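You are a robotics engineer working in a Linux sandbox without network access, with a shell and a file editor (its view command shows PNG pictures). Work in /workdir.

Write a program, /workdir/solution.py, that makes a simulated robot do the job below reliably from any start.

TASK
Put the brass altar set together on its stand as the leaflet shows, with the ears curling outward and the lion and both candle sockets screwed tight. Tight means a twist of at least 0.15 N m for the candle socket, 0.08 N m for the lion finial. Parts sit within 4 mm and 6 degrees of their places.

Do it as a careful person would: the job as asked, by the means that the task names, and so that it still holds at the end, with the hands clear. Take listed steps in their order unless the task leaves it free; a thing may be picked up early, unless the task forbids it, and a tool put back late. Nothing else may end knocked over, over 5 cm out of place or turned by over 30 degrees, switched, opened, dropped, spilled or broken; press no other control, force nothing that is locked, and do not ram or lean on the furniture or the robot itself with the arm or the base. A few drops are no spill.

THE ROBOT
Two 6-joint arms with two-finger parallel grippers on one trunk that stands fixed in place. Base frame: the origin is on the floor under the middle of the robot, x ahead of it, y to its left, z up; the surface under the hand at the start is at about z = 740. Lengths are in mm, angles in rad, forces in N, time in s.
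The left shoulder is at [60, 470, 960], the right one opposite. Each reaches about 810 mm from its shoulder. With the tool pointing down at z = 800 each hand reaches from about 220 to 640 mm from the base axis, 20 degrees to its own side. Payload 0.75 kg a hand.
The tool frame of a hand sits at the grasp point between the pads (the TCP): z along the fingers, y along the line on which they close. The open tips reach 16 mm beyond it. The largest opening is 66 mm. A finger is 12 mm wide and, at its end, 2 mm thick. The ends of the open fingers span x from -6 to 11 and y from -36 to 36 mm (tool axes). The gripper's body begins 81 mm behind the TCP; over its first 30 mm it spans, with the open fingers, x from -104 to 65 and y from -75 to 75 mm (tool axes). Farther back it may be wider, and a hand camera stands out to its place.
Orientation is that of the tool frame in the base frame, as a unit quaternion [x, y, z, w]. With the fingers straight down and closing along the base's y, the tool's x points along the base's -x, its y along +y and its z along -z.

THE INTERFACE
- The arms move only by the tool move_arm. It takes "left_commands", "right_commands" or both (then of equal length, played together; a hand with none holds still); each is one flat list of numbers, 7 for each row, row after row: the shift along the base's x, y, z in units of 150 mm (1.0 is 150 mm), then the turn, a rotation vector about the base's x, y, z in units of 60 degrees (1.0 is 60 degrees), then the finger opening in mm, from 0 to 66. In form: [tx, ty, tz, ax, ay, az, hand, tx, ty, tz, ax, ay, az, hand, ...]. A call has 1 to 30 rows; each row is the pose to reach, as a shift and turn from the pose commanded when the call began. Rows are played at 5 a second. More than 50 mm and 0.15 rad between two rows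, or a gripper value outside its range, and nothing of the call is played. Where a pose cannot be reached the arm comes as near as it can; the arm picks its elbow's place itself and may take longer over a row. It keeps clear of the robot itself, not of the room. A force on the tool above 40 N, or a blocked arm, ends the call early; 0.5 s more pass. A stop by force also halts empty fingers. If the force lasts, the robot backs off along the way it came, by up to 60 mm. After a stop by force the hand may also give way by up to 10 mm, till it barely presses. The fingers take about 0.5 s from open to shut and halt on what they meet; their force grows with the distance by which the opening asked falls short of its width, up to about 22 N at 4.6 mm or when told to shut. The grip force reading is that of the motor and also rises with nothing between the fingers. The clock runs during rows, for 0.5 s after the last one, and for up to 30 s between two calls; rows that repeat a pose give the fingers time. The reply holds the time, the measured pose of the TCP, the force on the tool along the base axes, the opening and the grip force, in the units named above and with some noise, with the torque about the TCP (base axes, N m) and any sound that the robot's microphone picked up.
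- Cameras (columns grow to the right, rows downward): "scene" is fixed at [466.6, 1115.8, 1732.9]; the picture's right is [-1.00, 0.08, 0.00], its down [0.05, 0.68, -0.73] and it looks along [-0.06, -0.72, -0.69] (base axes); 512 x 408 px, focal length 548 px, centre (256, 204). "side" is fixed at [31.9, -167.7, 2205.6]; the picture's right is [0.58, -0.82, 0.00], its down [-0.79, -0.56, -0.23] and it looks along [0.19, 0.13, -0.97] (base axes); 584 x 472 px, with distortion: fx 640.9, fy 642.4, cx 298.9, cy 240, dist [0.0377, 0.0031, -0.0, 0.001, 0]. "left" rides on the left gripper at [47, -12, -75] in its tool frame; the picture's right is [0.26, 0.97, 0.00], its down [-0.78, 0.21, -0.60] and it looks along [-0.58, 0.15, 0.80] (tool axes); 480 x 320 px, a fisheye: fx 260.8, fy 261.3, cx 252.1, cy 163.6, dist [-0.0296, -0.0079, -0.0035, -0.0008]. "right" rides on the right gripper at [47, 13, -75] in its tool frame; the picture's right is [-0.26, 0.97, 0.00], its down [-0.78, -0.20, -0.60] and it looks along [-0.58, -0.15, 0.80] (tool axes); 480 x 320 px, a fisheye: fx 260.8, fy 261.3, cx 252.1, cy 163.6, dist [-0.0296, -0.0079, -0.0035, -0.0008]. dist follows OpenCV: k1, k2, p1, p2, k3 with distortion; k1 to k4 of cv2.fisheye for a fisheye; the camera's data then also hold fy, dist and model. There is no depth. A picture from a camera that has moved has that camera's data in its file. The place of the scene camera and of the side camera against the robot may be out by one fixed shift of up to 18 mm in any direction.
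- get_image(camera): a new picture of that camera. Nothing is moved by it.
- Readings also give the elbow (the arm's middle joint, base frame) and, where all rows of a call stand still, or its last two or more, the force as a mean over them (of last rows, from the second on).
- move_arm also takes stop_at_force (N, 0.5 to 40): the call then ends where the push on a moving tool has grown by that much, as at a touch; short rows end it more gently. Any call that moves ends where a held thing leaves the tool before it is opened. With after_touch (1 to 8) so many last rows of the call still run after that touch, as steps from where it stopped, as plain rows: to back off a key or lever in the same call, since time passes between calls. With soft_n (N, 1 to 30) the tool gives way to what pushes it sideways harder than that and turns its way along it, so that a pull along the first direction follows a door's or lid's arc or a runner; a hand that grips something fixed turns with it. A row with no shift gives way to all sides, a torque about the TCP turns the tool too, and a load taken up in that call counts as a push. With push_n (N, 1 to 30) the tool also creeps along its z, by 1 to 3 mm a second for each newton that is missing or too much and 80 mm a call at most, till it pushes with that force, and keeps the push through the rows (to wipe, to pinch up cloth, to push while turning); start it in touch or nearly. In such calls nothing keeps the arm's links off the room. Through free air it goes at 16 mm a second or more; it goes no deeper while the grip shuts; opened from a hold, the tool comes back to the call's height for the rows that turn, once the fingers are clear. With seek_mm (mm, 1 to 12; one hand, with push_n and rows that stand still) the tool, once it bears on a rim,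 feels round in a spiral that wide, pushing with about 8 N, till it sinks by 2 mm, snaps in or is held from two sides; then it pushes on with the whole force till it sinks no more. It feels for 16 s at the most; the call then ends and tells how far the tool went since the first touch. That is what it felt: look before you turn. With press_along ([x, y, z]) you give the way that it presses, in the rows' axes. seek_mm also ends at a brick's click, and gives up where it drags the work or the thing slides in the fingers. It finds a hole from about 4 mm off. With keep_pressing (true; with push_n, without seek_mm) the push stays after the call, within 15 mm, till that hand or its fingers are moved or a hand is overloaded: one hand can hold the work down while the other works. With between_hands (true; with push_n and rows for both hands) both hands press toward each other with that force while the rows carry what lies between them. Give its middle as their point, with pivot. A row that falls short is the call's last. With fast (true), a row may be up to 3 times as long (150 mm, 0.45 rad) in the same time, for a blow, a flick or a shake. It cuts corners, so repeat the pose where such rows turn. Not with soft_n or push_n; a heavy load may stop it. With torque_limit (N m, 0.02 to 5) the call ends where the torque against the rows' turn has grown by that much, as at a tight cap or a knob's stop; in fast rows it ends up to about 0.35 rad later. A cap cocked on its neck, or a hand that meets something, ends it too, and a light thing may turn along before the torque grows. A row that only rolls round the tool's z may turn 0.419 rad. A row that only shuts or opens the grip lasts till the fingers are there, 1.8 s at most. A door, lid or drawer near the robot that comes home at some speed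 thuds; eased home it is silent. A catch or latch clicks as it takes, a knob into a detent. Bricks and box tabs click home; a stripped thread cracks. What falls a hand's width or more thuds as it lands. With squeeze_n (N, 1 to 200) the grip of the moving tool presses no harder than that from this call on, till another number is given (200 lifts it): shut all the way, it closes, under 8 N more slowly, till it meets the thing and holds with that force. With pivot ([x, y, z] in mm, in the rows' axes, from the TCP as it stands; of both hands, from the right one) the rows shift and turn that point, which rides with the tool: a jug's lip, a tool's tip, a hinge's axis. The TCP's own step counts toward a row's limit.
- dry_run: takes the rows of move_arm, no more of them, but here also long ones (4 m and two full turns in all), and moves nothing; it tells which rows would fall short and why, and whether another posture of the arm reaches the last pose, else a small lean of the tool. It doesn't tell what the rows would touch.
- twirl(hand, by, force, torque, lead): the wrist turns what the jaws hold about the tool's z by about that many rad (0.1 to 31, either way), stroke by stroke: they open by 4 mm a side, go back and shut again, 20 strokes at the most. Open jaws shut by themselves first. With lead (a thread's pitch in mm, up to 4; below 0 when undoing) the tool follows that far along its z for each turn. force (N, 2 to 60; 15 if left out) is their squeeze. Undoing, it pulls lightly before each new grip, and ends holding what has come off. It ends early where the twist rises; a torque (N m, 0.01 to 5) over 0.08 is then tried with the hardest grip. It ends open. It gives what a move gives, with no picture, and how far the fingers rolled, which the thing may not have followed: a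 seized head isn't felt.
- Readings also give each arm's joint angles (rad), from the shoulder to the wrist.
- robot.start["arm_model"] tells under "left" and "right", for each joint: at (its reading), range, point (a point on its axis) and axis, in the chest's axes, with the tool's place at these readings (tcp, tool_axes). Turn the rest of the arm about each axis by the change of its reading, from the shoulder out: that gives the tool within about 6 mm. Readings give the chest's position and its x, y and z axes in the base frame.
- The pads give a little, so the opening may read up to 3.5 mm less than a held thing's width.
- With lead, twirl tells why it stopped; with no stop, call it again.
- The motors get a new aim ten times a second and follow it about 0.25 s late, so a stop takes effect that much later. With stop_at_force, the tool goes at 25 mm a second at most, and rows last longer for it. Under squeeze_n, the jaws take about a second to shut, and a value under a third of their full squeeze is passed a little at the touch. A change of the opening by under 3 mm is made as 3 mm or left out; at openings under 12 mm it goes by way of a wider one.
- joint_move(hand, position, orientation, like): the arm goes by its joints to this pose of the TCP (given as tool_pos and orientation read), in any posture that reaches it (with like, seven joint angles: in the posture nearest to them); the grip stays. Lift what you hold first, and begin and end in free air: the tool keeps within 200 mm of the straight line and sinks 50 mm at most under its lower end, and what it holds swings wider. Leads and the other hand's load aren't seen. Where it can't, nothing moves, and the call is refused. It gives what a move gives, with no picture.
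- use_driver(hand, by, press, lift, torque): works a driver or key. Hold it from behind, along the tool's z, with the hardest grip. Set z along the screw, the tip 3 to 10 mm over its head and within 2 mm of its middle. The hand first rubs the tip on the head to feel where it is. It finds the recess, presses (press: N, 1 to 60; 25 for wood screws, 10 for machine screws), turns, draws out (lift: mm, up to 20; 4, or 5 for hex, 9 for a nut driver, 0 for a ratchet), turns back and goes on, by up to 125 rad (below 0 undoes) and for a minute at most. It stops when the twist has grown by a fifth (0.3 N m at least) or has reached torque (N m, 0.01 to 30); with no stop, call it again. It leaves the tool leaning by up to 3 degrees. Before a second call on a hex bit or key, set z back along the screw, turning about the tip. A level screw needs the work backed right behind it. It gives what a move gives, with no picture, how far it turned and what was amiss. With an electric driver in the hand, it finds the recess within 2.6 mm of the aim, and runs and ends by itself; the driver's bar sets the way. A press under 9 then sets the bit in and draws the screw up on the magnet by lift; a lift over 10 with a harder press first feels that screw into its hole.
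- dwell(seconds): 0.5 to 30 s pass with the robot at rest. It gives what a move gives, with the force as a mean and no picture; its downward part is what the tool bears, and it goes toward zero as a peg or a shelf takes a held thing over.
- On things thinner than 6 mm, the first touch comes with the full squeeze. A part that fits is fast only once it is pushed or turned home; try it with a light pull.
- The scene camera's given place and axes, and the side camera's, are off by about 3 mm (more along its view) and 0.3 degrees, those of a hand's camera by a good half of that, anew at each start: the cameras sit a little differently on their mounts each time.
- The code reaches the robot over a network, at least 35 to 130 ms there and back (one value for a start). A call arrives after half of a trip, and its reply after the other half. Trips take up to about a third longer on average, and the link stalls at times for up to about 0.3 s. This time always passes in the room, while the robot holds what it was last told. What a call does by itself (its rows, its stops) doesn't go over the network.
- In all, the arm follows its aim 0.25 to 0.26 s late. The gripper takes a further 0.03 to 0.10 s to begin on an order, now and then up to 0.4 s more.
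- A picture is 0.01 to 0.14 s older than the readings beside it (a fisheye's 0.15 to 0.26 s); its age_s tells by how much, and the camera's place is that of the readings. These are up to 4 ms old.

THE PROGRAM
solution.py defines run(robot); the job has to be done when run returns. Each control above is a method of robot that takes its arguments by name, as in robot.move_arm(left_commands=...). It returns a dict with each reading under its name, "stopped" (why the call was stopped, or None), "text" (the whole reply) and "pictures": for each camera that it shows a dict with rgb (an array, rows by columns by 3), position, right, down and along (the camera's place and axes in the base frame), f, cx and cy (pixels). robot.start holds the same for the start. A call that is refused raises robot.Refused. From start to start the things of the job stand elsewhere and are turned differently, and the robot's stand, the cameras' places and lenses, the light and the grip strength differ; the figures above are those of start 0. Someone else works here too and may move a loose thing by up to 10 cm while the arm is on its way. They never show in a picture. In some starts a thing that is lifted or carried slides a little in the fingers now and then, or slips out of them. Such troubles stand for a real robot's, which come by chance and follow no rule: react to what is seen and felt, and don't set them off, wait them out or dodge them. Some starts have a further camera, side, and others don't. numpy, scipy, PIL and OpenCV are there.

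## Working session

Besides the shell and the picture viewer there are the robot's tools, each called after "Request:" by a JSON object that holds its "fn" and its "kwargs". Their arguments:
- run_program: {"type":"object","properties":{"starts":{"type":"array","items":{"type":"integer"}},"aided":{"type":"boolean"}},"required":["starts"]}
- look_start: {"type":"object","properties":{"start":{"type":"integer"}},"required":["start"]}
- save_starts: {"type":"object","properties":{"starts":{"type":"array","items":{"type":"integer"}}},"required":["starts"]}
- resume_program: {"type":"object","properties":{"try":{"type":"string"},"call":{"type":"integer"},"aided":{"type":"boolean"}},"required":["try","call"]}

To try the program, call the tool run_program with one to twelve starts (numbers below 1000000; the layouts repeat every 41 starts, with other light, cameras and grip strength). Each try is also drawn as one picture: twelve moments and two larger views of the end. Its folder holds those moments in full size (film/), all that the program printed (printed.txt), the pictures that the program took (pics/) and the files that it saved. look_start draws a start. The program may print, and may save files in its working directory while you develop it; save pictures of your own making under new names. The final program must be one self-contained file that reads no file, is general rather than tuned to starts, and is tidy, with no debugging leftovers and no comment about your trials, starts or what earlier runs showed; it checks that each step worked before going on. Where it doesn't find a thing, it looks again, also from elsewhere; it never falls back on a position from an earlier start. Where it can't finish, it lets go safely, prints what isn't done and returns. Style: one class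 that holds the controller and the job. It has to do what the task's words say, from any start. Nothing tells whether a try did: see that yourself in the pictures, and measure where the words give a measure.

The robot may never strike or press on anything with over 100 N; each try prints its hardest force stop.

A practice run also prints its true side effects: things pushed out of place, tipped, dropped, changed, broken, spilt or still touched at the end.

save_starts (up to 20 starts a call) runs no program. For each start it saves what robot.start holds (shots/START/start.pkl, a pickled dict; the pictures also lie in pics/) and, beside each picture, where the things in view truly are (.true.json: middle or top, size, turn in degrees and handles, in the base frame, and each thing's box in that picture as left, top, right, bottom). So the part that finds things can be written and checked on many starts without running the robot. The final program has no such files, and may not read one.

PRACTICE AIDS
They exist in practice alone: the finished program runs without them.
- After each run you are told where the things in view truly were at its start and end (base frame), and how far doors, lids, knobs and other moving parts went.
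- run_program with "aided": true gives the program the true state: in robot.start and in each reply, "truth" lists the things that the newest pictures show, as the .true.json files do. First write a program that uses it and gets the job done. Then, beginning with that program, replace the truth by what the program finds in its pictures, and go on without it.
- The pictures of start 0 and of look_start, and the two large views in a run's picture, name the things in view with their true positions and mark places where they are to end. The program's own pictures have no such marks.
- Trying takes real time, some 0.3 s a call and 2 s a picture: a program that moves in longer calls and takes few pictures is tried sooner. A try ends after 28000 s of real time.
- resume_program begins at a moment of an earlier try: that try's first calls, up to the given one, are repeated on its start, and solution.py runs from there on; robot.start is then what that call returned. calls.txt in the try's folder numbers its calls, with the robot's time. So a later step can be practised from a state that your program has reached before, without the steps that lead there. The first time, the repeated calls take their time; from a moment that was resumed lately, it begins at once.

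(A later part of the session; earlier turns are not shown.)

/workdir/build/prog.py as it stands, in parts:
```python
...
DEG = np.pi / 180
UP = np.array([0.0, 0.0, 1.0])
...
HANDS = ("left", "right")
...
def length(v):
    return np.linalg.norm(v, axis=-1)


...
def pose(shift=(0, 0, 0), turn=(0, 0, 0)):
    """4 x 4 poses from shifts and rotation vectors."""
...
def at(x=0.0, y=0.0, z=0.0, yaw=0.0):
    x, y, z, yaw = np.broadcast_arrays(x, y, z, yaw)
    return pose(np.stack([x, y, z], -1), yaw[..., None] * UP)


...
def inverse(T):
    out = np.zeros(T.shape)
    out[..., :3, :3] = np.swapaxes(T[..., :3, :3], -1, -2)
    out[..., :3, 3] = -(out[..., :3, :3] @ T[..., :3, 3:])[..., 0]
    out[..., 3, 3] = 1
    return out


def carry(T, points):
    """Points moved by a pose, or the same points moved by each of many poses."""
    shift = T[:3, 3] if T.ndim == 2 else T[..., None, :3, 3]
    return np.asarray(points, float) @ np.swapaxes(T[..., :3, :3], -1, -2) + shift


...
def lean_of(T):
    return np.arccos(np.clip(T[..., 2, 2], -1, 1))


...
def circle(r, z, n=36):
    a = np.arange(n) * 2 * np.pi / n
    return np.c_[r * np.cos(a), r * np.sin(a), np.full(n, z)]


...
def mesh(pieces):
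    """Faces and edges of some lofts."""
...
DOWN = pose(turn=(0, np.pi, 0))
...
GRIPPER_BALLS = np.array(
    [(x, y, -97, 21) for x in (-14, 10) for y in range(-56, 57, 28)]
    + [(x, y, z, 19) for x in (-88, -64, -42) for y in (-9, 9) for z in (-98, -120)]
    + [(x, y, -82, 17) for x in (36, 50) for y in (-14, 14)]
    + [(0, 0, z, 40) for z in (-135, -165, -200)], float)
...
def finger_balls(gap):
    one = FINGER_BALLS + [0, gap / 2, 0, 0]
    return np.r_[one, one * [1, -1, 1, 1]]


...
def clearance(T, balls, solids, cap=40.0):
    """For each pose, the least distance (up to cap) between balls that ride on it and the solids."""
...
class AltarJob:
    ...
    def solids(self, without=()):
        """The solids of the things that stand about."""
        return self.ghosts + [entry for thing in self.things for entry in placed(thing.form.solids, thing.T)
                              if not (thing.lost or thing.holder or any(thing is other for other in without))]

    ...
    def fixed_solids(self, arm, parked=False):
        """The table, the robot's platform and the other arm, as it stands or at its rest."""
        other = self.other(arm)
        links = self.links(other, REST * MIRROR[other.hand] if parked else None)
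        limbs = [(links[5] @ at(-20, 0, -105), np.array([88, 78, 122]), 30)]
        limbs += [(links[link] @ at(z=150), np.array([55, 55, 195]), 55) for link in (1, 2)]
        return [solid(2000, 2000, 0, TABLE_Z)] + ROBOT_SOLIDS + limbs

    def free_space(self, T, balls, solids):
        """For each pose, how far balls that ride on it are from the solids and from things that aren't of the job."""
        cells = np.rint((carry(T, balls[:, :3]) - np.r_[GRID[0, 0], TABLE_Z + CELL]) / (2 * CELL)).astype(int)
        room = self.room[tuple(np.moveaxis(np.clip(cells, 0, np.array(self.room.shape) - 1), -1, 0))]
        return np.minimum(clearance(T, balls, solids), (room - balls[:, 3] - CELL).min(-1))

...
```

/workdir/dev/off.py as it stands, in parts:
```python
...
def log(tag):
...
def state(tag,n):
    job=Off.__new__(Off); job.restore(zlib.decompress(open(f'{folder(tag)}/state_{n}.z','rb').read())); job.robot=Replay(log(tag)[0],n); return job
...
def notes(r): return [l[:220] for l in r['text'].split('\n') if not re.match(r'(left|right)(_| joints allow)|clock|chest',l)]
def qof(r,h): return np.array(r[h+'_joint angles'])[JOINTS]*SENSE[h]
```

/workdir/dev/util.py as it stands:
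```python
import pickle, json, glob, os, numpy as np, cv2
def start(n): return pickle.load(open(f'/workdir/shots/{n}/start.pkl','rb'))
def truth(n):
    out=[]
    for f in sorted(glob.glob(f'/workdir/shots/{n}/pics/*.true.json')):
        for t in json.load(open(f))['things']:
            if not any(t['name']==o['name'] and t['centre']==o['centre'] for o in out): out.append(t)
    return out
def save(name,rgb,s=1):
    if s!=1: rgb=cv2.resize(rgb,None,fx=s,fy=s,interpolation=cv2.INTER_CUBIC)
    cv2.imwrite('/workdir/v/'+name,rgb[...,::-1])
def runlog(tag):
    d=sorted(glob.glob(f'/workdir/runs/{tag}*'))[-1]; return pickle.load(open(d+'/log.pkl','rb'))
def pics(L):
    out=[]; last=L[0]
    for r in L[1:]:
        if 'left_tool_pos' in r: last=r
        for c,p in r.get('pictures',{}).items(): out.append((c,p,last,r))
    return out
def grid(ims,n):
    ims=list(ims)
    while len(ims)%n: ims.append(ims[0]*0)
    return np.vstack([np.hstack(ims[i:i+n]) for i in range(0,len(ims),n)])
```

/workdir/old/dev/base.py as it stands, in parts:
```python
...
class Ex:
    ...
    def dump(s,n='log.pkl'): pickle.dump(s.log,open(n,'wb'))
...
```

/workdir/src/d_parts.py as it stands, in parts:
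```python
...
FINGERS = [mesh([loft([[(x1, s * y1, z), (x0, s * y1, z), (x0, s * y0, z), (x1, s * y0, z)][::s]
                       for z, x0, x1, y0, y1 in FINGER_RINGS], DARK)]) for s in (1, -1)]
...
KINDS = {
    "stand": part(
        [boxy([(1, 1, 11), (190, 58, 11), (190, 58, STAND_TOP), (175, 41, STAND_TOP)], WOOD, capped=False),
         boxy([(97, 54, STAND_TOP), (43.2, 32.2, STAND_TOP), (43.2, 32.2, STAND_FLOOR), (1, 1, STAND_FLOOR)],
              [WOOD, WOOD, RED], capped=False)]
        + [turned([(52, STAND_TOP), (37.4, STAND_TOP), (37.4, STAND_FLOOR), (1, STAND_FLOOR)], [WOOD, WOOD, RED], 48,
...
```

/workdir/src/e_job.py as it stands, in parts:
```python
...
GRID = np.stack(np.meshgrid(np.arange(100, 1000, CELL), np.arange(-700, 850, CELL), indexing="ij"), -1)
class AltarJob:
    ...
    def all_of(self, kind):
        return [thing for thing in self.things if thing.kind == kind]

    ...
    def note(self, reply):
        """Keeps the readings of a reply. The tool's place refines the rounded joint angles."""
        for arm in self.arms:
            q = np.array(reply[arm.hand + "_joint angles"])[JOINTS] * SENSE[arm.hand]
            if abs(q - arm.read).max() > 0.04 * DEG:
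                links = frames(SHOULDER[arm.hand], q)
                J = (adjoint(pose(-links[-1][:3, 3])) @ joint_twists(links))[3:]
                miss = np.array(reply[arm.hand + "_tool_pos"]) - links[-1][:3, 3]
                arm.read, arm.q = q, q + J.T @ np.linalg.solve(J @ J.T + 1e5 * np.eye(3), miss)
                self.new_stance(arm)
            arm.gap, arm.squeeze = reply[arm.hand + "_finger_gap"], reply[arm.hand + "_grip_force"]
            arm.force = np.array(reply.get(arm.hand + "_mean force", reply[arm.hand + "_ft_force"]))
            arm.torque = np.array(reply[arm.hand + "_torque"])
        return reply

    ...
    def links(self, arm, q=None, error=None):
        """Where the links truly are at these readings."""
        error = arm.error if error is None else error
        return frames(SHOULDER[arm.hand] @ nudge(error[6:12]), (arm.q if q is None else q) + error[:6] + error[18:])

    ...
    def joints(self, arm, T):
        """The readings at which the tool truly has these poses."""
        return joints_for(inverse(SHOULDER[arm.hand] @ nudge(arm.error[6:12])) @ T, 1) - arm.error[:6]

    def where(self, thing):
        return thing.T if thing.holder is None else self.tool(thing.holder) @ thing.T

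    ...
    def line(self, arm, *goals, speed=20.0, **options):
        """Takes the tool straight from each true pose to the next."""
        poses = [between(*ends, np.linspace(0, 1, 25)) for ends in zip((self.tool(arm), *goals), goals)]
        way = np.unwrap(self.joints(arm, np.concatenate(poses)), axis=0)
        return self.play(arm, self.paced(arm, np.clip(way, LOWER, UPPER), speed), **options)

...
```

```bash
cd /workdir; cat src/a_geom.py | sed -n 1,244p | grep -E "^def |^[A-Z_]+ =|^class" ; cat src/c_arm.py | sed -n 1,141p
```

```text
DEG = np.pi / 180
UP = np.array([0.0, 0.0, 1.0])
TABLE_Z = 740.0
HANDS = ("left", "right")
def length(v):
def unit(v):
def cross(a, b):
def pose(shift=(0, 0, 0), turn=(0, 0, 0)):
def at(x=0.0, y=0.0, z=0.0, yaw=0.0):
def nudge(twist):
def twist_of(T):
def inverse(T):
def carry(T, points):
def about(frame, move):
def between(A, B, share):
def adjoint(T):
def righted(T):
def lean_of(T):
def yaw_of(T):
def wrap(angle, period=2 * np.pi):
def ramp(value, least, easy):
def raised(T, height, back=0.0):
def spread(turn, shift):
def project(cam, X):
def loft(rings, stuff, place=np.eye(4), capped=True):
def circle(r, z, n=36):
def oblong(a, b, z, corner=None):
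def turned(profile, stuff=BRASS, n=36, place=np.eye(4), capped=True):
def boxy(rings, stuff=BRASS, place=np.eye(4), capped=True):
def blob(centre, radii, lean=0.0):
def mesh(pieces):
def first_hit(bodies, dirs):
def edge_points(m, T, step):
from a_geom import *


# ---------------------------------------------------------------- the arms

SHOULDER = {"left": at(60, 470, 960), "right": at(60, -470, 960)}
SENSE = {"left": np.array([-1, 1, 1, -1, 1, -1]), "right": np.ones(6)}  # makes both arms' joints turn alike
JOINTS = [0, 1, 3, 4, 5, 6]  # the readings that belong to a joint
LINKS = np.array([(0, 0, 0), (0, 0, 0), (59.55, 0, 300), (0, 0, 200), (0, 0, 100), (0, 0, 199.7)])
AXES = [2, 1, 1, 2, 1, 2]
LOWER = np.array([-3.054, -1.815, 0.2, -3.054, -1.832, -3.054])
UPPER = np.array([3.054, 1.221, 3.106, 3.054, 2.199, 3.054])
ROOMY = np.array([(-160, -90, 34, -160, 12, -165), (160, 66, 160, 160, 116, 165)]) * DEG  # for the ways between
MARGINS = np.array([[(5, 5, 12, 5, 5, 5), (20, 20, 36, 25, 20, 25)],  # the least and the easy way to each range's ends
                    [(5, 0.8, 20, 5, 3, 5), (20, 7, 35, 25, 15, 25)]]) * DEG
MASSES = [(1, 0.79, (21, 0, 227)), (2, 0.32, (0, 0, 106)), (3, 0.41, (0, 0, 51)), (4, 0.12, (-11, 0, 47)),
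          (5, 0.59, (-23, 0, -91))]  # link, kg, centre
SAG = np.array([0, 0.165, 0.17, 0.55, 0.39, 0.1]) * DEG  # how far a joint gives for each N m
LIFTING, LOWERING, DRAGGING = 11.8, 13.6, 15.0  # N m of weight with which the shoulder's motor can do each
DOWN = pose(turn=(0, np.pi, 0))

# Balls (x, y, z, radius) round the gripper, a finger with its pad at y = 0, and the links.
GRIPPER_BALLS = np.array(
    [(x, y, -97, 21) for x in (-14, 10) for y in range(-56, 57, 28)]
    + [(x, y, z, 19) for x in (-88, -64, -42) for y in (-9, 9) for z in (-98, -120)]
    + [(x, y, -82, 17) for x in (36, 50) for y in (-14, 14)]
    + [(0, 0, z, 40) for z in (-135, -165, -200)], float)
FINGER_BALLS = np.array(
    [(x, 1.2, 14.5, 1.7) for x in (0, 4, 8)] + [(x, 3, 7, 3.2) for x in (-2, 8)] + [(x, 5, -2, 4.5) for x in (-4, 9)]
    + [(x, 8.5, -14, 6.5) for x in (-6, 9)] + [(x, 13, -30, 9) for x in (-9, 10)]
    + [(x, 16, -49, 12) for x in (-11, 4, 19)] + [(x, 18, -68, 12) for x in (-5, 7)], float)
LINK_BALLS = [(1, np.array([(0, 0, 150, 45), (0, 0, 220, 45), (20, 0, 290, 50)], float)),
              (2, np.array([(0, 0, z, 36) for z in range(0, 300, 40)], float))]

# Joint angles of the right arm; the left arm's are their mirror image.
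SURVEY = np.array([(-30, 10, 100, 40, 115, -15), (-5, -5, 110, 20, 85, -10), (-5, 20, 70, 5, 115, -65),
                   (10, 25, 65, 0, 100, -65), (5, -25, 125, -10, 70, -60), (50, -35, 130, -40, 75, -55),
                   (60, 25, 70, 5, 85, 45), (45, 20, 80, 30, 70, 55), (45, -10, 115, 15, 70, 35)]) * DEG
REST = np.array([-10, -48, 118, 0, 100, 0]) * DEG
MIRROR = {"left": np.array([-1, 1, 1, -1, 1, -1]), "right": np.ones(6)}


def frames(base, q):
    """The six links' poses for joint angles (or rows of them); the last is the tool's."""
    out, T = [], base
    for offset, axis, angle in zip(LINKS, AXES, np.moveaxis(np.asarray(q, float), -1, 0)):
        step = np.zeros(angle.shape + (4, 4))
        i, j = (axis + 1) % 3, (axis + 2) % 3
        step[..., i, i] = step[..., j, j] = np.cos(angle)
        step[..., j, i], step[..., i, j] = np.sin(angle), -np.sin(angle)
        step[..., axis, axis], step[..., :3, 3], step[..., 3, 3] = 1, offset, 1
        T = T @ step
        out.append(T)
    return out


def joints_for(T, flip):
    """Joint angles for tool poses in the shoulder's frame, with the wrist bent one way (1) or the other (-1)."""
    wrist = T[..., :3, 3] - LINKS[5, 2] * T[..., :3, 2]
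    upper, fore, crook = length(LINKS[2]), LINKS[3, 2] + LINKS[4, 2], np.arctan2(LINKS[2, 0], LINKS[2, 2])
    cosine = (length(wrist) ** 2 - upper ** 2 - fore ** 2) / (2 * upper * fore)
    bend = np.arccos(np.clip(cosine, -1, 1))
    waist = np.arctan2(wrist[..., 1], wrist[..., 0])
    shoulder = (np.arctan2(length(wrist[..., :2]), wrist[..., 2]) - crook
                - np.arctan2(fore * np.sin(bend), upper + fore * np.cos(bend)))
    slope = shoulder + bend + crook
    x = np.stack([np.cos(waist) * np.cos(slope), np.sin(waist) * np.cos(slope), -np.sin(slope)], -1)
    y = np.stack([-np.sin(waist), np.cos(waist), 0 * waist], -1)
    M = np.stack([x, y, cross(x, y)], -2) @ T[..., :3, :3]
    return np.stack([waist, shoulder, bend + crook, np.arctan2(flip * M[..., 1, 2], flip * M[..., 0, 2]),
                     flip * np.arccos(np.clip(M[..., 2, 2], -1, 1)),
                     np.arctan2(flip * M[..., 2, 1], -flip * M[..., 2, 0])], -1)


def wrist_lead(q):
    """How far the wrist is in front of the shoulder's upright axis."""
    return 300 * (np.sin(q[..., 1]) + np.sin(q[..., 1] + q[..., 2])) + LINKS[2, 0] * np.cos(q[..., 1])


def joint_twists(links):
    """The twist in the base frame that each joint gives, as columns."""
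    axes = np.array([T[:3, axis] for T, axis in zip(links, AXES)])
    return np.c_[axes, cross(np.array([T[:3, 3] for T in links]), axes)].T


def weight_torques(q, load):
    """The torques (N m) of the arm's weight and of a load (kg) at the tool."""
    links = frames(np.eye(4), q)
    torques = np.zeros(np.shape(q))
    for link, kg, centre in MASSES + [(5, load, (0, 0, 0))]:
        spot = links[link][..., :3, :3] @ centre + links[link][..., :3, 3]
        for j in range(link + 1):
            moment = cross(spot - links[j][..., :3, 3], -9.81e-3 * kg * UP)
            torques[..., j] += (moment * links[j][..., :3, AXES[j]]).sum(-1)
    return torques


def friction_band(torques):
    """How far each joint trails its aim when it slides."""
    return (np.array([0.25, 0.18, 0.28, 0.16, 0.14, 0.26]) + [0, 0.08, 0.06, 0, 0.05, 0] * abs(torques)) * DEG


def finger_balls(gap):
    one = FINGER_BALLS + [0, gap / 2, 0, 0]
    return np.r_[one, one * [1, -1, 1, 1]]


def solid(a, b, z0, z1, corner=0.0, x=0.0, y=0.0):
    """An upright box with rounded corners: its pose, half sizes and corner radius."""
    return at(x, y, (z0 + z1) / 2), np.array([a, b, (z1 - z0) / 2]), corner


def drum(r, z0, z1, x=0.0, y=0.0):
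    return solid(r, r, z0, z1, r, x, y)


def placed(solids, T):
    return [(T @ place, half, corner) for place, half, corner in solids]


ROBOT_SOLIDS = [solid(200, 604, 798, 834, x=-16), solid(110, 150, 834, 1600, x=-130),
                drum(62, 834, 1010, 60, 470), drum(62, 834, 1010, 60, -470)]


def clearance(T, balls, solids, cap=40.0):
    """For each pose, the least distance (up to cap) between balls that ride on it and the solids."""
    shape, T = T.shape[:-2], T.reshape(-1, 4, 4)
    least = np.full(len(T), cap)
    middle = (balls[:, :3].min(0) + balls[:, :3].max(0)) / 2
    radius = (length(balls[:, :3] - middle) + balls[:, 3]).max()
    centres = T[:, :3, :3] @ middle + T[:, :3, 3]
    for place, half, corner in solids:
        back = inverse(place)
        near = np.flatnonzero(length(np.maximum(abs(carry(back, centres)) - half, 0)) < radius + least)
        if len(near):
            x, y, z = np.moveaxis(abs((back @ T[near])[:, :3] @ np.c_[balls[:, :3], np.ones(len(balls))].T), 1, 0)
            x, y, z = x - (half[0] - corner), y - (half[1] - corner), z - half[2]
            flat = np.hypot(np.maximum(x, 0), np.maximum(y, 0)) + np.minimum(np.maximum(x, y), 0) - corner
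            far = np.hypot(np.maximum(flat, 0), np.maximum(z, 0)) + np.minimum(np.maximum(flat, z), 0)
            least[near] = np.minimum(least[near], (far - balls[:, 3]).min(1))
    return least.reshape(shape)
```

```bash
cd /workdir/dev; export OMP_NUM_THREADS=1; cat > pin.py <<'E'
from off import *
cases=[('025_start30',59,66),('025_start30',78,85),('025_start30',90,95),('026_start14',38,44),('026_start39',191,200),('026_start20',38,44),('026_start20',74,84),('026_start20',228,236),('026_start8',38,46),('026_start8',57,64)]
ims=[]; out=[]
lion=KINDS['lion'].mesh
for tag,s0,n in cases:
    calls,seen=log(tag)
    k=max(m for m in seen if m<n)
    hand,T,F,th=seen[k]
    L=T@[a for kk,b,a,fit,held in th if kk=='lion'][0]
    job=state(tag,s0); arm=job.arms[HANDS.index(hand)]
    tool0=T@F[0]; tool1=T@F[1]; tool=tool0.copy(); tool[:3,3]=(tool0[:3,3]+tool1[:3,3])/2
    # moved since picture
    q0=qof(calls[k][2],hand); q1=qof(calls[n-1][2],hand)
    tool=tool@inverse(job.tool(arm,q0))@job.tool(arm,q1)
    y=tool[:3,1]; fr=at(*L[:2,3],740,np.arctan2(y[1],y[0])-np.pi/2)
    fr[:2,3]=carry(L,lion.V).mean(0)[:2]
    if (inverse(fr)@tool)[0,2]<0: fr=fr@at(yaw=np.pi)
    out.append((inverse(fr)@L,inverse(fr)@tool))
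    im=np.full((460,300,3),255,np.uint8); s=3.4
    P=carry(inverse(fr)@L,lion.V)
    for q in lion.Q:
        cv2.polylines(im,[(P[q][:,[0,1]]*[s,-s]+[170,150]).astype(np.int32)],True,(200,160,0),1)
        cv2.polylines(im,[(P[q][:,[0,2]]*[s,-s]+[170,440]).astype(np.int32)],True,(200,160,0),1)
    gap=calls[n-1][2][hand+'_finger_gap']
    for f,side in zip(FINGERS,(1,-1)):
        V=carry(inverse(fr)@tool@at(y=side*gap/2),f.V)
        for q in f.Q:
            cv2.polylines(im,[(V[q][:,[0,1]]*[s,-s]+[170,150]).astype(np.int32)],True,(0,0,0),1)
            if side>0: cv2.polylines(im[300:],[(V[q][:,[0,2]]*[s,-s]+[170,140]).astype(np.int32)],True,(0,0,0),1)
    cv2.line(im,(0,440),(300,440),(0,150,150))
    cv2.putText(im,f'{tag[9:]}:{n} gap {calls[n][2][hand+"_finger_gap"]} tilt {lean_of(tool@DOWN)/DEG:.0f}',(3,14),0,.5,(255,0,0),1)
    ims.append(im)
pickle.dump(out,open('pin.pkl','wb'))
save('a.png',grid(ims,5))
E
python pin.py
```

```text
Traceback (most recent call last):
  File "/workdir/dev/pin.py", line 13, in <module>
    q0=qof(calls[k][2],hand); q1=qof(calls[n-1][2],hand)
  File "/workdir/dev/off.py", line 70, in qof
    def qof(r,h): return np.array(r[h+'_joint angles'])[JOINTS]*SENSE[h]
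                                  ~^^^^^^^^^^^^^^^^^^^
KeyError: 'left_joint angles'
```

```bash
cd /workdir/dev; export OMP_NUM_THREADS=1; sed -i 's/q0=qof(calls\[k\]\[2\],hand)/q0=qof(calls[k-1][2],hand)/; s/q1=qof(calls\[n-1\]\[2\],hand)/m=max(j for j in calls if j<n and calls[j][0]=="move_arm"); q1=qof(calls[m][2],hand)/; s/gap=calls\[n-1\]/gap=calls[m]/' pin.py; python pin.py
```

```text
(no output)
```

View /workdir/v/a.png

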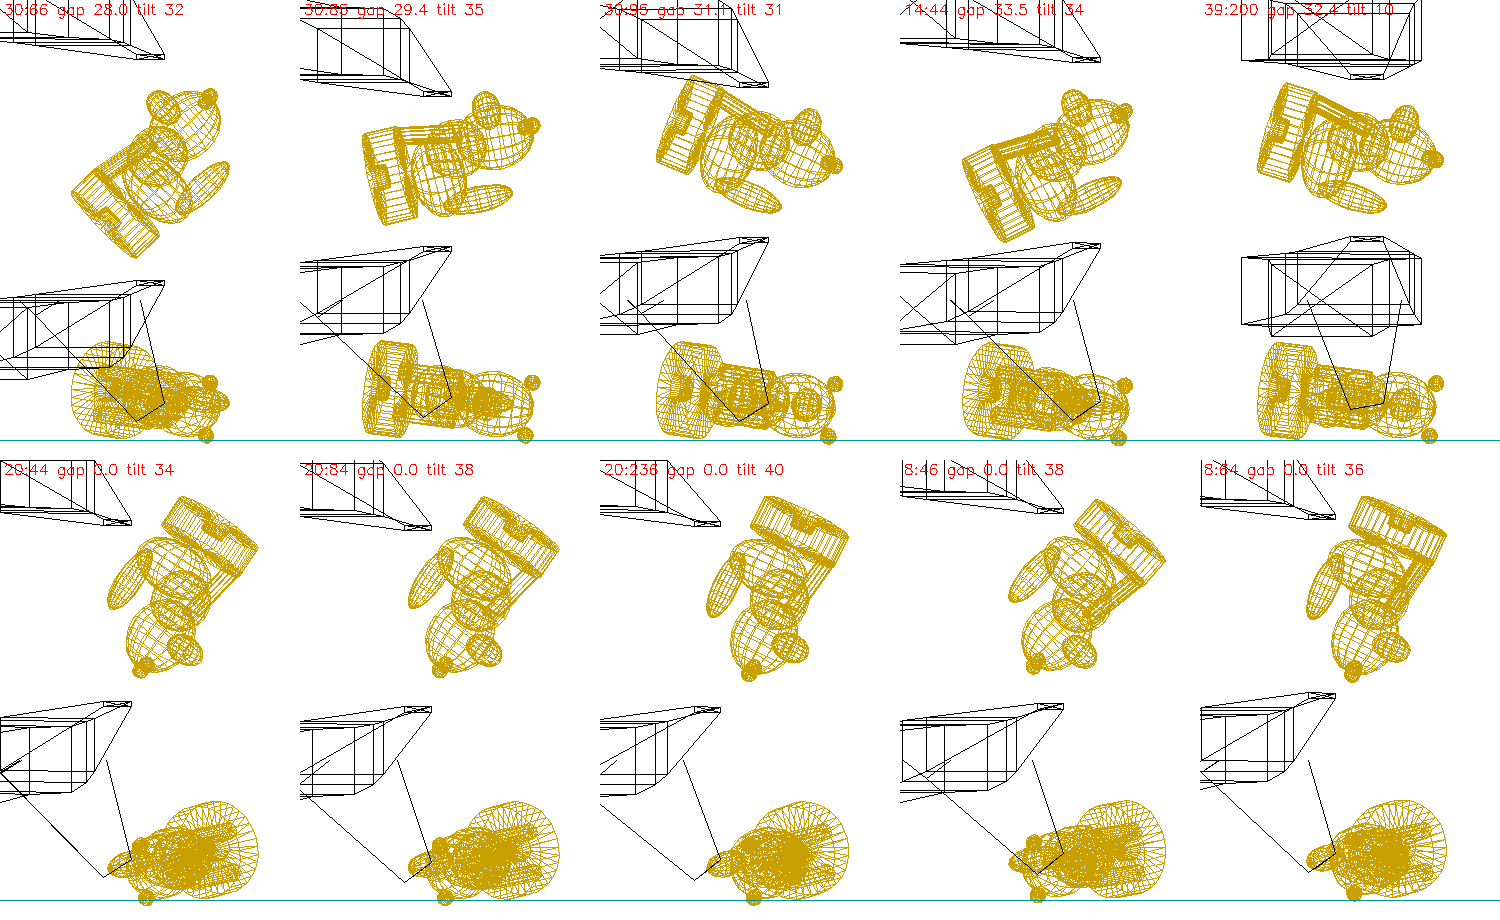

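```bash
cd /workdir/dev; export OMP_NUM_THREADS=1; cat > top2.py <<'E'
from off import *
ims=[]
for tag,n in [a.split(':') for a in sys.argv[1:]]:
    job=state(tag,int(n)); s=1.0
    im=np.full((620,900,3),255,np.uint8)
    f=lambda P:(np.c_[450-P[:,1],800-P[:,0]]*s).astype(np.int32)
    occ=np.argwhere((job.room<1).any(2))*8+GRID[0,0]
    for p in f(occ): cv2.circle(im,tuple(int(v) for v in p),4,(255,150,150),-1)
    for t in job.things:
        if t.lost: continue
        P=carry(job.where(t),t.form.mesh.V)
        cv2.polylines(im,[cv2.convexHull(f(P))],True,(0,0,0),1)
        if t.kind=='lion':
            for q in t.form.mesh.Q: cv2.polylines(im,[f(P[q])],True,(200,160,0),1)
        cv2.putText(im,t.kind[:4],tuple(int(v) for v in f(P.mean(0)[None])[0]),0,.4,(0,0,255),1)
    for a in job.arms:
        c=job.links(a)[0][:3,3]
        for r in (650,720): cv2.circle(im,tuple(int(v) for v in f(c[None])[0]),r,(0,180,0),1)
    ims.append(im)
save('a.png',grid(ims,2))
E
python top2.py 026_start8:38 026_start20:38 026_start14:38 025_start30:59; cat l8.py; cat plan2.py
```

```text
from plan2 import *
job=surveyed_job(8); lion=job.all_of('lion')[0]
print(lion.T.round(2)); print([(t.kind,t.T[:2,3].round()) for t in job.things if length(t.T[:2,3]-lion.T[:2,3])<260])
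for seed in range(3):
  job.rng=np.random.default_rng(seed)
  t0=time.time(); hs=job.pinches(lion); print(time.time()-t0)
  for arm in job.arms:
    P=lion.T@np.array([h.T for h in hs]) if hs else None
    if hs:
        st=job.strain(arm,P,0.08); cr=job.crowding(arm,P,62,lion,[]); q=job.joints(arm,P)
        gc=job.grip_costs(arm,lion,lion.T[None,None],hs,-10,limit=DRAGGING)[0,:,0]
        for k in np.argsort(gc+0.001*np.minimum(st+cr,100))[:3]: print(seed,arm.hand,len(hs),round(hs[k].cost,1),hs[k].width,'strain',round(st[k],1),'crowd',round(cr[k],1),'all',round(gc[k],1),np.round(q[k]/DEG),'pitch',round(lean_of(P[k]@DOWN)/DEG))
save('a.png',topview(job,5))
"""Plans all steps on real surveys (no motion)."""
from off import *
def surveyed_job(n):
    job=Off.__new__(Off); job.restore(zlib.decompress(pickle.load(open(f'/workdir/snap/sv_{n}.pkl','rb')))); job.robot=Rec(count=0,clock=0)
    job.seats=seats_on(job.things[0])
    for a in job.arms: a.q=REST*MIRROR[a.hand]; a.misses=0
    return job
STOP=os.environ.get('STOP')
def carried(job,t,leg):
    arm=leg.arm; costs,places=job.pick_costs(arm,t); k=next(k for k,o in enumerate(t.form.holds) if o is leg.hold)
    P=places[costs[k].argmin()]@leg.hold.T; q0,T0=arm.q,t.T
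    arm.q=job.joints(arm,raised(P,35)); t.T=inverse(P)@t.T; t.holder=arm; arm.held=t; arm.hold=leg.hold; g=arm.gap; arm.gap=leg.hold.width
    seat=leg.seat; c=job.seat_costs(arm,t,seat,[job.grip_on(t)])[0]
    if hasattr(job,'sway'): c=c+job.sway(arm,t,seat,[job.grip_on(t)],job.where(t))[0]
    seat.turn=job.turns_at(seat,t)[c.argmin()]; q=job.joints(arm,job.over(seat,t,seat.rise+20))
    lean=lambda stops: max(lean_of(job.tool(arm,np.linspace(a,b,20))@t.T).max() for a,b in zip(stops,stops[1:]))/DEG
    spare,stops=job.route(arm,q,0)
    out=f' <{t.kind[:3]} p{lean_of(leg.hold.T@DOWN)/DEG:.0f} dw{(q-arm.q)[[3,5]].sum()/DEG:.0f} st{lean([arm.q,q]):.0f} ln{lean([arm.q,*stops]):.0f} sp{spare:.0f}>'
    arm.q,t.T,t.holder,arm.held,arm.gap=q0,T0,None,None,g
    return out
def simulate(job,limit=2.5):
    out=''; tries=0; slow=0
    while not all(s.done for s in job.seats):
        t0=time.process_time()
        kind=next(s.kind for s in job.seats if not s.done); seats=[s for s in job.seats if s.kind==kind and not s.done]
        held=next((a.held for a in job.arms if a.held),None)
        early=job.hemmed_in() if kind in('burner','foot') and not held and tries<4 else None
        t,leg=early or job.next_leg(seats); h=leg.hold if hasattr(leg,'hold') else None
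        slow=max(slow,time.process_time()-t0)
        if leg.cost==np.inf: out+=f' {t.kind}:NONE'; tries=9
        else:
            pitch=lean_of(h.T@DOWN)/DEG*np.sign(-h.T[2,0]+1e-9); tag='E'+'>'*hasattr(leg,'slide') if early else '~' if hasattr(leg,'swap') else '>' if hasattr(leg,'slide') else '*' if leg.seat.base is None else ''
            if tag=='*' and lean_of(leg.seat.T)>0.2: tag='*L'
            if tag=='>': tag+=f'{length(leg.slide[1][:3,3]-t.T[:3,3]):.0f}'
            if leg.cost>limit or tag: out+=f' {t.kind[:3]}{tag}:{leg.arm.hand[0]}{pitch:.0f}/w{h.width:.0f}={leg.cost:.1f}'
        if t.form.kg>HEAVY and hasattr(leg,'seat') and leg.cost<np.inf: out+=carried(job,t,leg)
        if STOP and kind==STOP: break
        tries+=1
        for a in job.arms: a.held=None
        if hasattr(leg,'swap') and tries<5:
            o=job.other(leg.arm); o.held,o.hold,t.holder,t.T=t,leg.swap[1],o,inverse(leg.swap[1].T); continue
        if hasattr(leg,'slide') and tries<5:
            t.T=leg.slide[1]; continue
        seat=leg.seat if tries<5 else seats[0]
        t.T,t.holder=job.goal(seat),None
        if seat.base is not None:
            t.seat,seat.thing,seat.done=seat,t,True; tries=0
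            if t.form.thread:
                try:
                    arm,h,y=job.best_stroke(seat); span=(y[0]-y[-1])/DEG
                    if span<200: out+=f' [{kind[:3]} {arm.hand[0]}{lean_of(h.T@DOWN)/DEG:.0f}:{span:.0f}]'
                except RuntimeError: out+=f' [{kind} NONE]'
    return out+f' (slowest {slow:.0f}s)'
if __name__=='__main__':
  for n in map(int,sys.argv[1:]):
    t=time.time(); print(n,simulate(surveyed_job(n)),f'{time.time()-t:.0f}s',flush=True)
```

View /workdir/v/a.png

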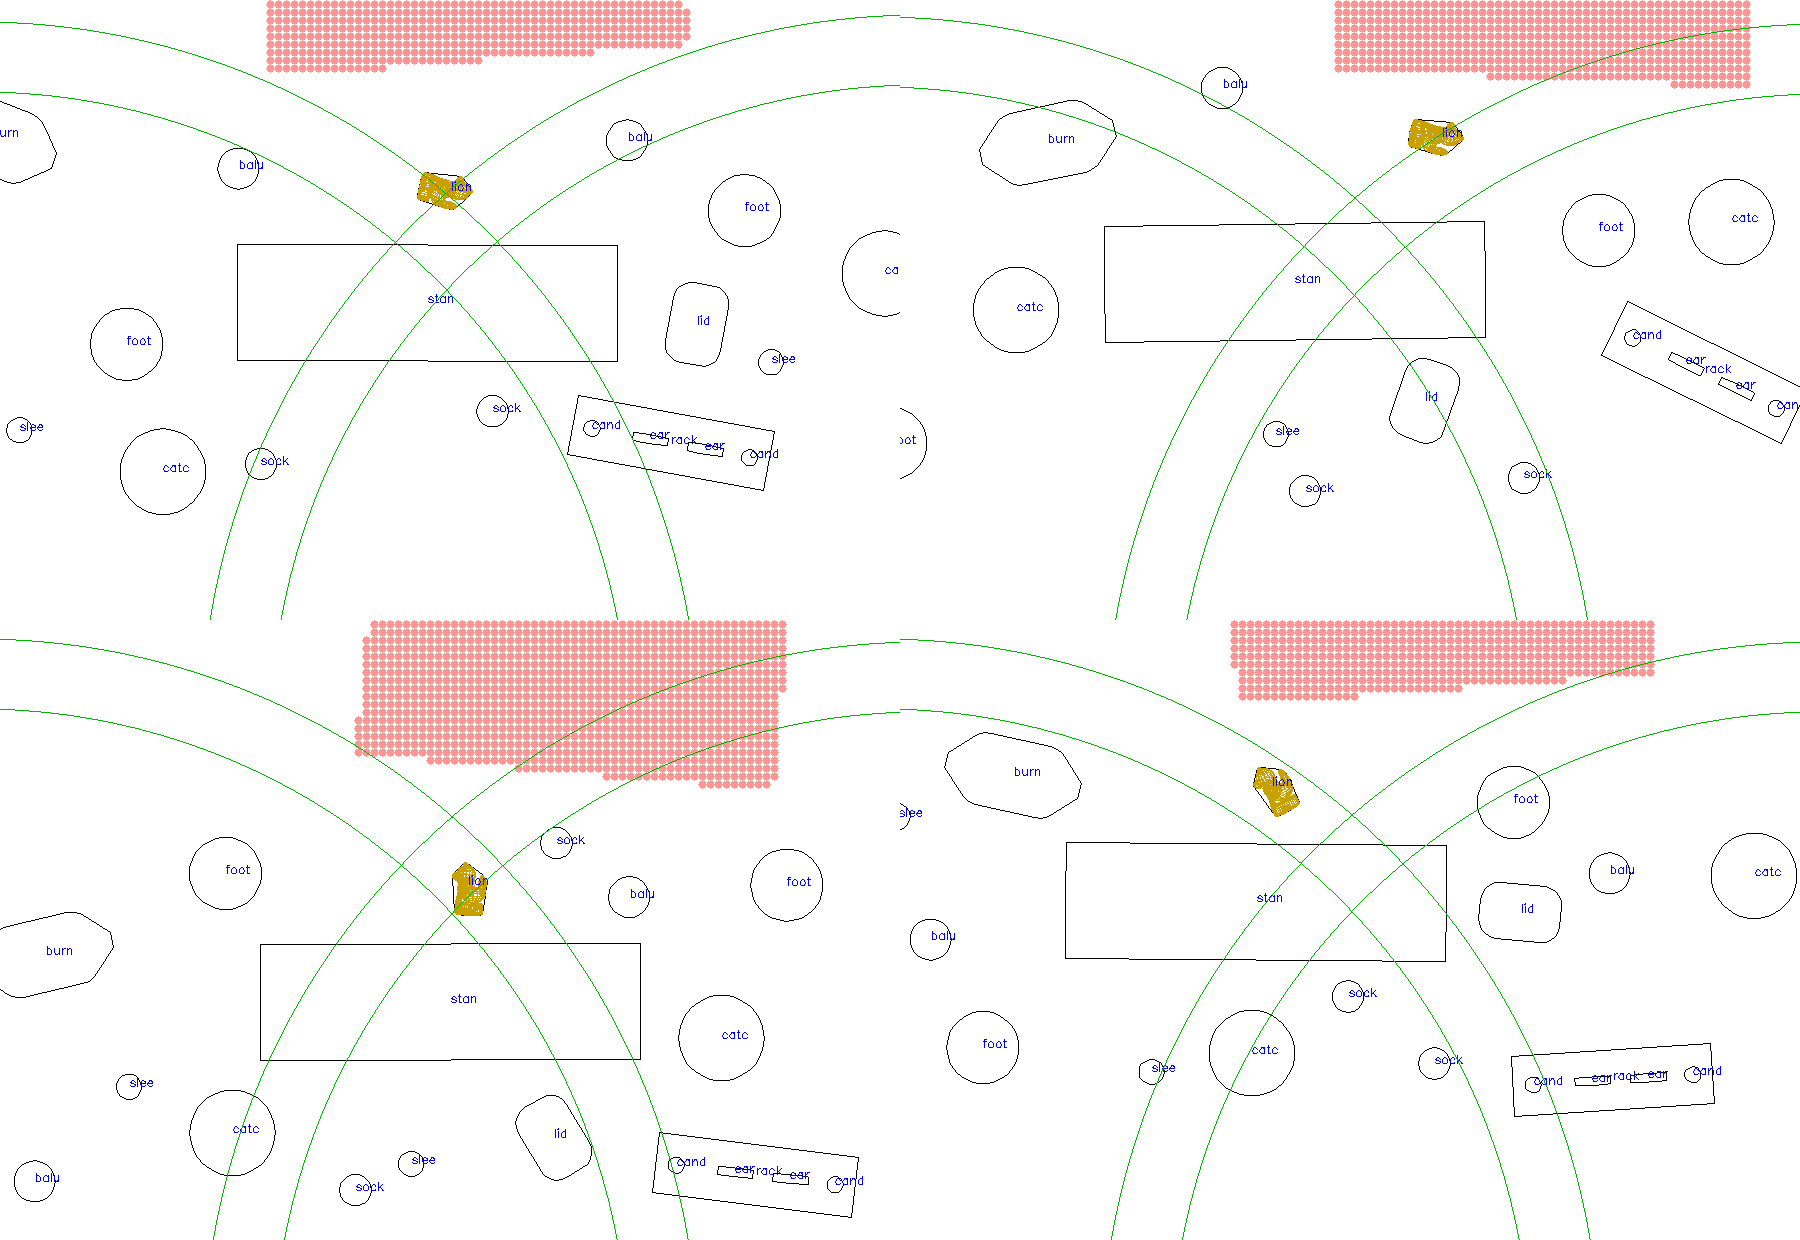

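```bash
cd /workdir/dev; export OMP_NUM_THREADS=1; cat > far.py <<'E'
from off import *
for tag,n in [('026_start8',38),('026_start20',38)]:
    job=state(tag,n); lion=job.all_of('lion')[0]; mid=carry(lion.T,lion.form.mesh.V).mean(0); print(tag,mid)
    for arm in job.arms:
        sh=job.links(arm)[0][:3,3]; d=mid-sh; y0=np.arctan2(d[1],d[0]); print(' ',arm.hand,'r',length(d[:2]).round(),arm.error[:6]/DEG,arm.error[9:12])
        for h in (-3,2):
          for ahead in (-8,-4,0,4):
            out=[]
            for t in (30,34,38,42,46,50):
                P=at(*mid+h*UP,y0+np.array([-20,-10,0,10,20])*DEG)@at(ahead)@pose(turn=(0,-t*DEG,0))@DOWN@at(-2.5,0,-12)
                q=job.joints(arm,P); g=job.free_space(P,GRIPPER_BALLS,job.fixed_solids(arm,True)+job.solids([lion])); f=clearance(P,finger_balls(62),job.fixed_solids(arm)[:1])
                k=np.argmin(q[:,1]); out.append(f't{t}: q1={q[k,1]/DEG:.1f} el={q[k,2]/DEG:.0f} g={g[k]:.0f} f={f[k]:.0f}')
            if length(d[:2])<760: print('   h',h,'ahead',ahead,' | '.join(out))
calls,_=log('026_start20')
for n in range(47,52):
    if calls[n][0]=='move_arm': print(n,qof(calls[n][2],'right')/DEG,calls[n][2]['right_tool_pos'],calls[n][2]['right_ft_force'],notes(calls[n][2]))
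E
python far.py
```

```text
026_start8 [609.48  -0.41 751.58]
  left r 725.0 [-0.66 -0.11 -0.06  1.88  0.52  0.03] [-1.62  1.03  0.89]
   h -3 ahead -8 t30: q1=81.4 el=11 g=18 f=2 | t34: q1=75.7 el=24 g=12 f=2 | t38: q1=70.3 el=37 g=6 f=2 | t42: q1=67.4 el=45 g=-1 f=1 | t46: q1=65.6 el=51 g=-8 f=1 | t50: q1=64.6 el=55 g=-15 f=1
   h -3 ahead -4 t30: q1=81.3 el=11 g=18 f=2 | t34: q1=82.1 el=11 g=12 f=2 | t38: q1=72.0 el=34 g=6 f=2 | t42: q1=68.7 el=42 g=-1 f=1 | t46: q1=66.7 el=48 g=-8 f=1 | t50: q1=65.6 el=53 g=-15 f=1
   h -3 ahead 0 t30: q1=81.3 el=11 g=18 f=2 | t34: q1=82.1 el=11 g=12 f=2 | t38: q1=74.2 el=29 g=5 f=2 | t42: q1=70.1 el=39 g=-1 f=1 | t46: q1=67.9 el=46 g=-8 f=1 | t50: q1=66.6 el=51 g=-15 f=1
   h -3 ahead 4 t30: q1=81.3 el=11 g=18 f=2 | t34: q1=82.1 el=11 g=12 f=2 | t38: q1=77.0 el=23 g=5 f=2 | t42: q1=71.7 el=36 g=-1 f=1 | t46: q1=69.1 el=43 g=-8 f=1 | t50: q1=67.6 el=49 g=-15 f=1
   h 2 ahead -8 t30: q1=80.9 el=11 g=23 f=7 | t34: q1=75.1 el=25 g=17 f=7 | t38: q1=69.6 el=37 g=11 f=7 | t42: q1=66.8 el=45 g=4 f=6 | t46: q1=65.0 el=51 g=-3 f=6 | t50: q1=63.9 el=56 g=-10 f=6
   h 2 ahead -4 t30: q1=80.9 el=11 g=23 f=7 | t34: q1=80.4 el=14 g=17 f=7 | t38: q1=71.4 el=34 g=11 f=7 | t42: q1=68.1 el=43 g=4 f=6 | t46: q1=66.1 el=49 g=-3 f=6 | t50: q1=64.9 el=54 g=-10 f=6
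   h 2 ahead 0 t30: q1=80.9 el=11 g=23 f=7 | t34: q1=81.6 el=11 g=17 f=7 | t38: q1=73.5 el=30 g=10 f=7 | t42: q1=69.5 el=40 g=4 f=6 | t46: q1=67.2 el=46 g=-3 f=6 | t50: q1=65.9 el=52 g=-10 f=6
   h 2 ahead 4 t30: q1=80.9 el=11 g=23 f=7 | t34: q1=81.6 el=11 g=17 f=7 | t38: q1=76.2 el=24 g=10 f=7 | t42: q1=71.1 el=36 g=4 f=6 | t46: q1=68.5 el=44 g=-3 f=6 | t50: q1=67.0 el=49 g=-10 f=6
  right r 719.0 [-0.78 -0.22 -0.73  1.98  3.65 -2.51] [ 5.45 -0.82  0.38]
   h -3 ahead -8 t30: q1=81.2 el=12 g=18 f=2 | t34: q1=71.7 el=33 g=12 f=2 | t38: q1=67.8 el=43 g=5 f=2 | t42: q1=65.4 el=49 g=-1 f=1 | t46: q1=63.9 el=55 g=-8 f=1 | t50: q1=63.0 el=59 g=-15 f=1
   h -3 ahead -4 t30: q1=81.2 el=12 g=18 f=2 | t34: q1=74.0 el=28 g=12 f=2 | t38: q1=69.3 el=39 g=5 f=2 | t42: q1=66.6 el=47 g=-1 f=1 | t46: q1=64.9 el=53 g=-8 f=1 | t50: q1=63.9 el=57 g=-15 f=1
   h -3 ahead 0 t30: q1=81.1 el=12 g=18 f=2 | t34: q1=77.4 el=21 g=12 f=2 | t38: q1=70.9 el=36 g=5 f=2 | t42: q1=67.8 el=44 g=-1 f=1 | t46: q1=66.0 el=50 g=-8 f=1 | t50: q1=64.9 el=55 g=-15 f=1
   h -3 ahead 4 t30: q1=81.1 el=12 g=18 f=2 | t34: q1=81.9 el=12 g=12 f=2 | t38: q1=72.8 el=32 g=5 f=2 | t42: q1=69.2 el=42 g=-1 f=1 | t46: q1=67.1 el=48 g=-8 f=1 | t50: q1=65.8 el=53 g=-15 f=1
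   h 2 ahead -8 t30: q1=80.7 el=12 g=23 f=7 | t34: q1=71.1 el=33 g=17 f=7 | t38: q1=67.2 el=43 g=10 f=7 | t42: q1=64.8 el=50 g=4 f=6 | t46: q1=63.3 el=55 g=-3 f=6 | t50: q1=62.4 el=59 g=-10 f=6
   h 2 ahead -4 t30: q1=80.7 el=12 g=23 f=7 | t34: q1=73.4 el=28 g=17 f=7 | t38: q1=68.6 el=40 g=10 f=7 | t42: q1=66.0 el=47 g=4 f=6 | t46: q1=64.3 el=53 g=-3 f=6 | t50: q1=63.3 el=57 g=-10 f=6
   h 2 ahead 0 t30: q1=80.7 el=12 g=23 f=7 | t34: q1=76.6 el=22 g=17 f=7 | t38: q1=70.3 el=36 g=10 f=7 | t42: q1=67.2 el=45 g=4 f=6 | t46: q1=65.3 el=51 g=-3 f=6 | t50: q1=64.2 el=55 g=-10 f=6
   h 2 ahead 4 t30: q1=80.7 el=12 g=23 f=7 | t34: q1=81.4 el=12 g=17 f=7 | t38: q1=72.2 el=33 g=10 f=7 | t42: q1=68.6 el=42 g=4 f=6 | t46: q1=66.4 el=48 g=-3 f=6 | t50: q1=65.2 el=53 g=-10 f=6
026_start20 [663.41 -91.42 750.91]
  left r 824.0 [ 1.7   0.14 -0.17 -2.9   2.47 -0.54] [3.76 3.63 0.94]
  right r 718.0 [-0.27  0.22  0.03  3.03 -3.56  1.23] [-3.63 -4.03  1.32]
   h -3 ahead -8 t30: q1=81.5 el=11 g=18 f=1 | t34: q1=71.3 el=34 g=11 f=1 | t38: q1=67.6 el=43 g=5 f=1 | t42: q1=65.3 el=49 g=-2 f=1 | t46: q1=63.9 el=55 g=-8 f=1 | t50: q1=63.0 el=59 g=-13 f=0
   h -3 ahead -4 t30: q1=81.5 el=11 g=18 f=1 | t34: q1=73.4 el=29 g=11 f=1 | t38: q1=69.0 el=40 g=5 f=1 | t42: q1=66.4 el=47 g=-2 f=1 | t46: q1=64.8 el=53 g=-9 f=1 | t50: q1=63.9 el=57 g=-15 f=0
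   h -3 ahead 0 t30: q1=81.5 el=11 g=17 f=1 | t34: q1=76.2 el=24 g=11 f=1 | t38: q1=70.6 el=37 g=5 f=1 | t42: q1=67.7 el=45 g=-2 f=1 | t46: q1=65.9 el=50 g=-9 f=1 | t50: q1=64.8 el=55 g=-16 f=0
   h -3 ahead 4 t30: q1=81.4 el=11 g=17 f=1 | t34: q1=82.2 el=11 g=11 f=1 | t38: q1=72.3 el=33 g=5 f=1 | t42: q1=69.0 el=42 g=-2 f=1 | t46: q1=67.0 el=48 g=-9 f=1 | t50: q1=65.8 el=53 g=-16 f=0
   h 2 ahead -8 t30: q1=81.0 el=11 g=23 f=6 | t34: q1=70.6 el=34 g=16 f=6 | t38: q1=67.0 el=43 g=10 f=6 | t42: q1=64.7 el=50 g=3 f=6 | t46: q1=63.2 el=55 g=-3 f=6 | t50: q1=62.4 el=59 g=-10 f=5
   h 2 ahead -4 t30: q1=81.0 el=11 g=23 f=6 | t34: q1=72.7 el=30 g=16 f=6 | t38: q1=68.4 el=40 g=10 f=6 | t42: q1=65.8 el=47 g=3 f=6 | t46: q1=64.2 el=53 g=-4 f=6 | t50: q1=63.2 el=57 g=-11 f=5
   h 2 ahead 0 t30: q1=81.0 el=11 g=17 f=6 | t34: q1=75.5 el=24 g=16 f=6 | t38: q1=69.9 el=37 g=10 f=6 | t42: q1=67.0 el=45 g=3 f=6 | t46: q1=65.2 el=51 g=-4 f=6 | t50: q1=64.2 el=55 g=-11 f=5
   h 2 ahead 4 t30: q1=81.0 el=11 g=17 f=6 | t34: q1=81.7 el=11 g=16 f=6 | t38: q1=71.7 el=33 g=10 f=6 | t42: q1=68.3 el=42 g=3 f=6 | t46: q1=66.3 el=48 g=-4 f=6 | t50: q1=65.1 el=53 g=-11 f=5
47 [ 31.    54.09  55.12   4.3   38.79 -12.72] [627.3, -118.7, 819.6] [9.4, 5.9, -2.2] []
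49 [ 28.02  58.33  47.1   14.32  45.32 -30.19] [639.6, -122.5, 817.8] [-9.9, -4.6, 1.0] []
50 [ 28.48  70.82  30.02  13.01  47.61 -28.19] [661.7, -105.2, 779.6] [-9.0, -4.8, 1.2] []
51 [ 27.9   57.18  44.92  14.09  46.52 -30.02] [647.1, -119.7, 842.9] [11.6, 5.5, -2.1] []
```

```bash
cd /workdir; ls runs | grep 008; ls runs/008*/pics | head -60 | tr '\n' ' '
```

```text
008_start0
000_left.json 000_left.png 000_right.json 000_right.png 000_scene.json 000_scene.png 000_side.json 000_side.png 003_left.json 003_left.png 006_left.json 006_left.png 008_left.json 008_left.png 010_left.json 010_left.png 013_left.json 013_left.png 015_left.json 015_left.png 017_left.json 017_left.png 022_right.json 022_right.png 025_right.json 025_right.png 027_right.json 027_right.png 029_right.json 029_right.png 032_right.json 032_right.png 034_right.json 034_right.png 036_right.json 036_right.png 046_left.json 046_left.png 051_left.json 051_left.png 056_left.json 056_left.png 061_left.json 061_left.png 066_left.json 066_left.png 070_left.json 070_left.png 075_left.json 075_left.png 080_left.json 080_left.png 083_left.json 083_left.png 087_left.json 087_left.png 090_left.json 090_left.png 094_left.json 094_left.png 
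```

```bash
cd /workdir/dev; export OMP_NUM_THREADS=1; python - <<'E'
from off import *
fs=sorted(glob.glob('/workdir/runs/008_start0/pics/0[0-3]*_[lr]*.png'))[2:]
ims=[]
for f in fs:
    im=cv2.imread(f)[...,::-1].copy(); cv2.putText(im,f[-14:],(5,18),0,.6,(255,255,0),2); ims.append(im)
save('a.png',grid(ims,4))
E
```

```text
(no output)
```

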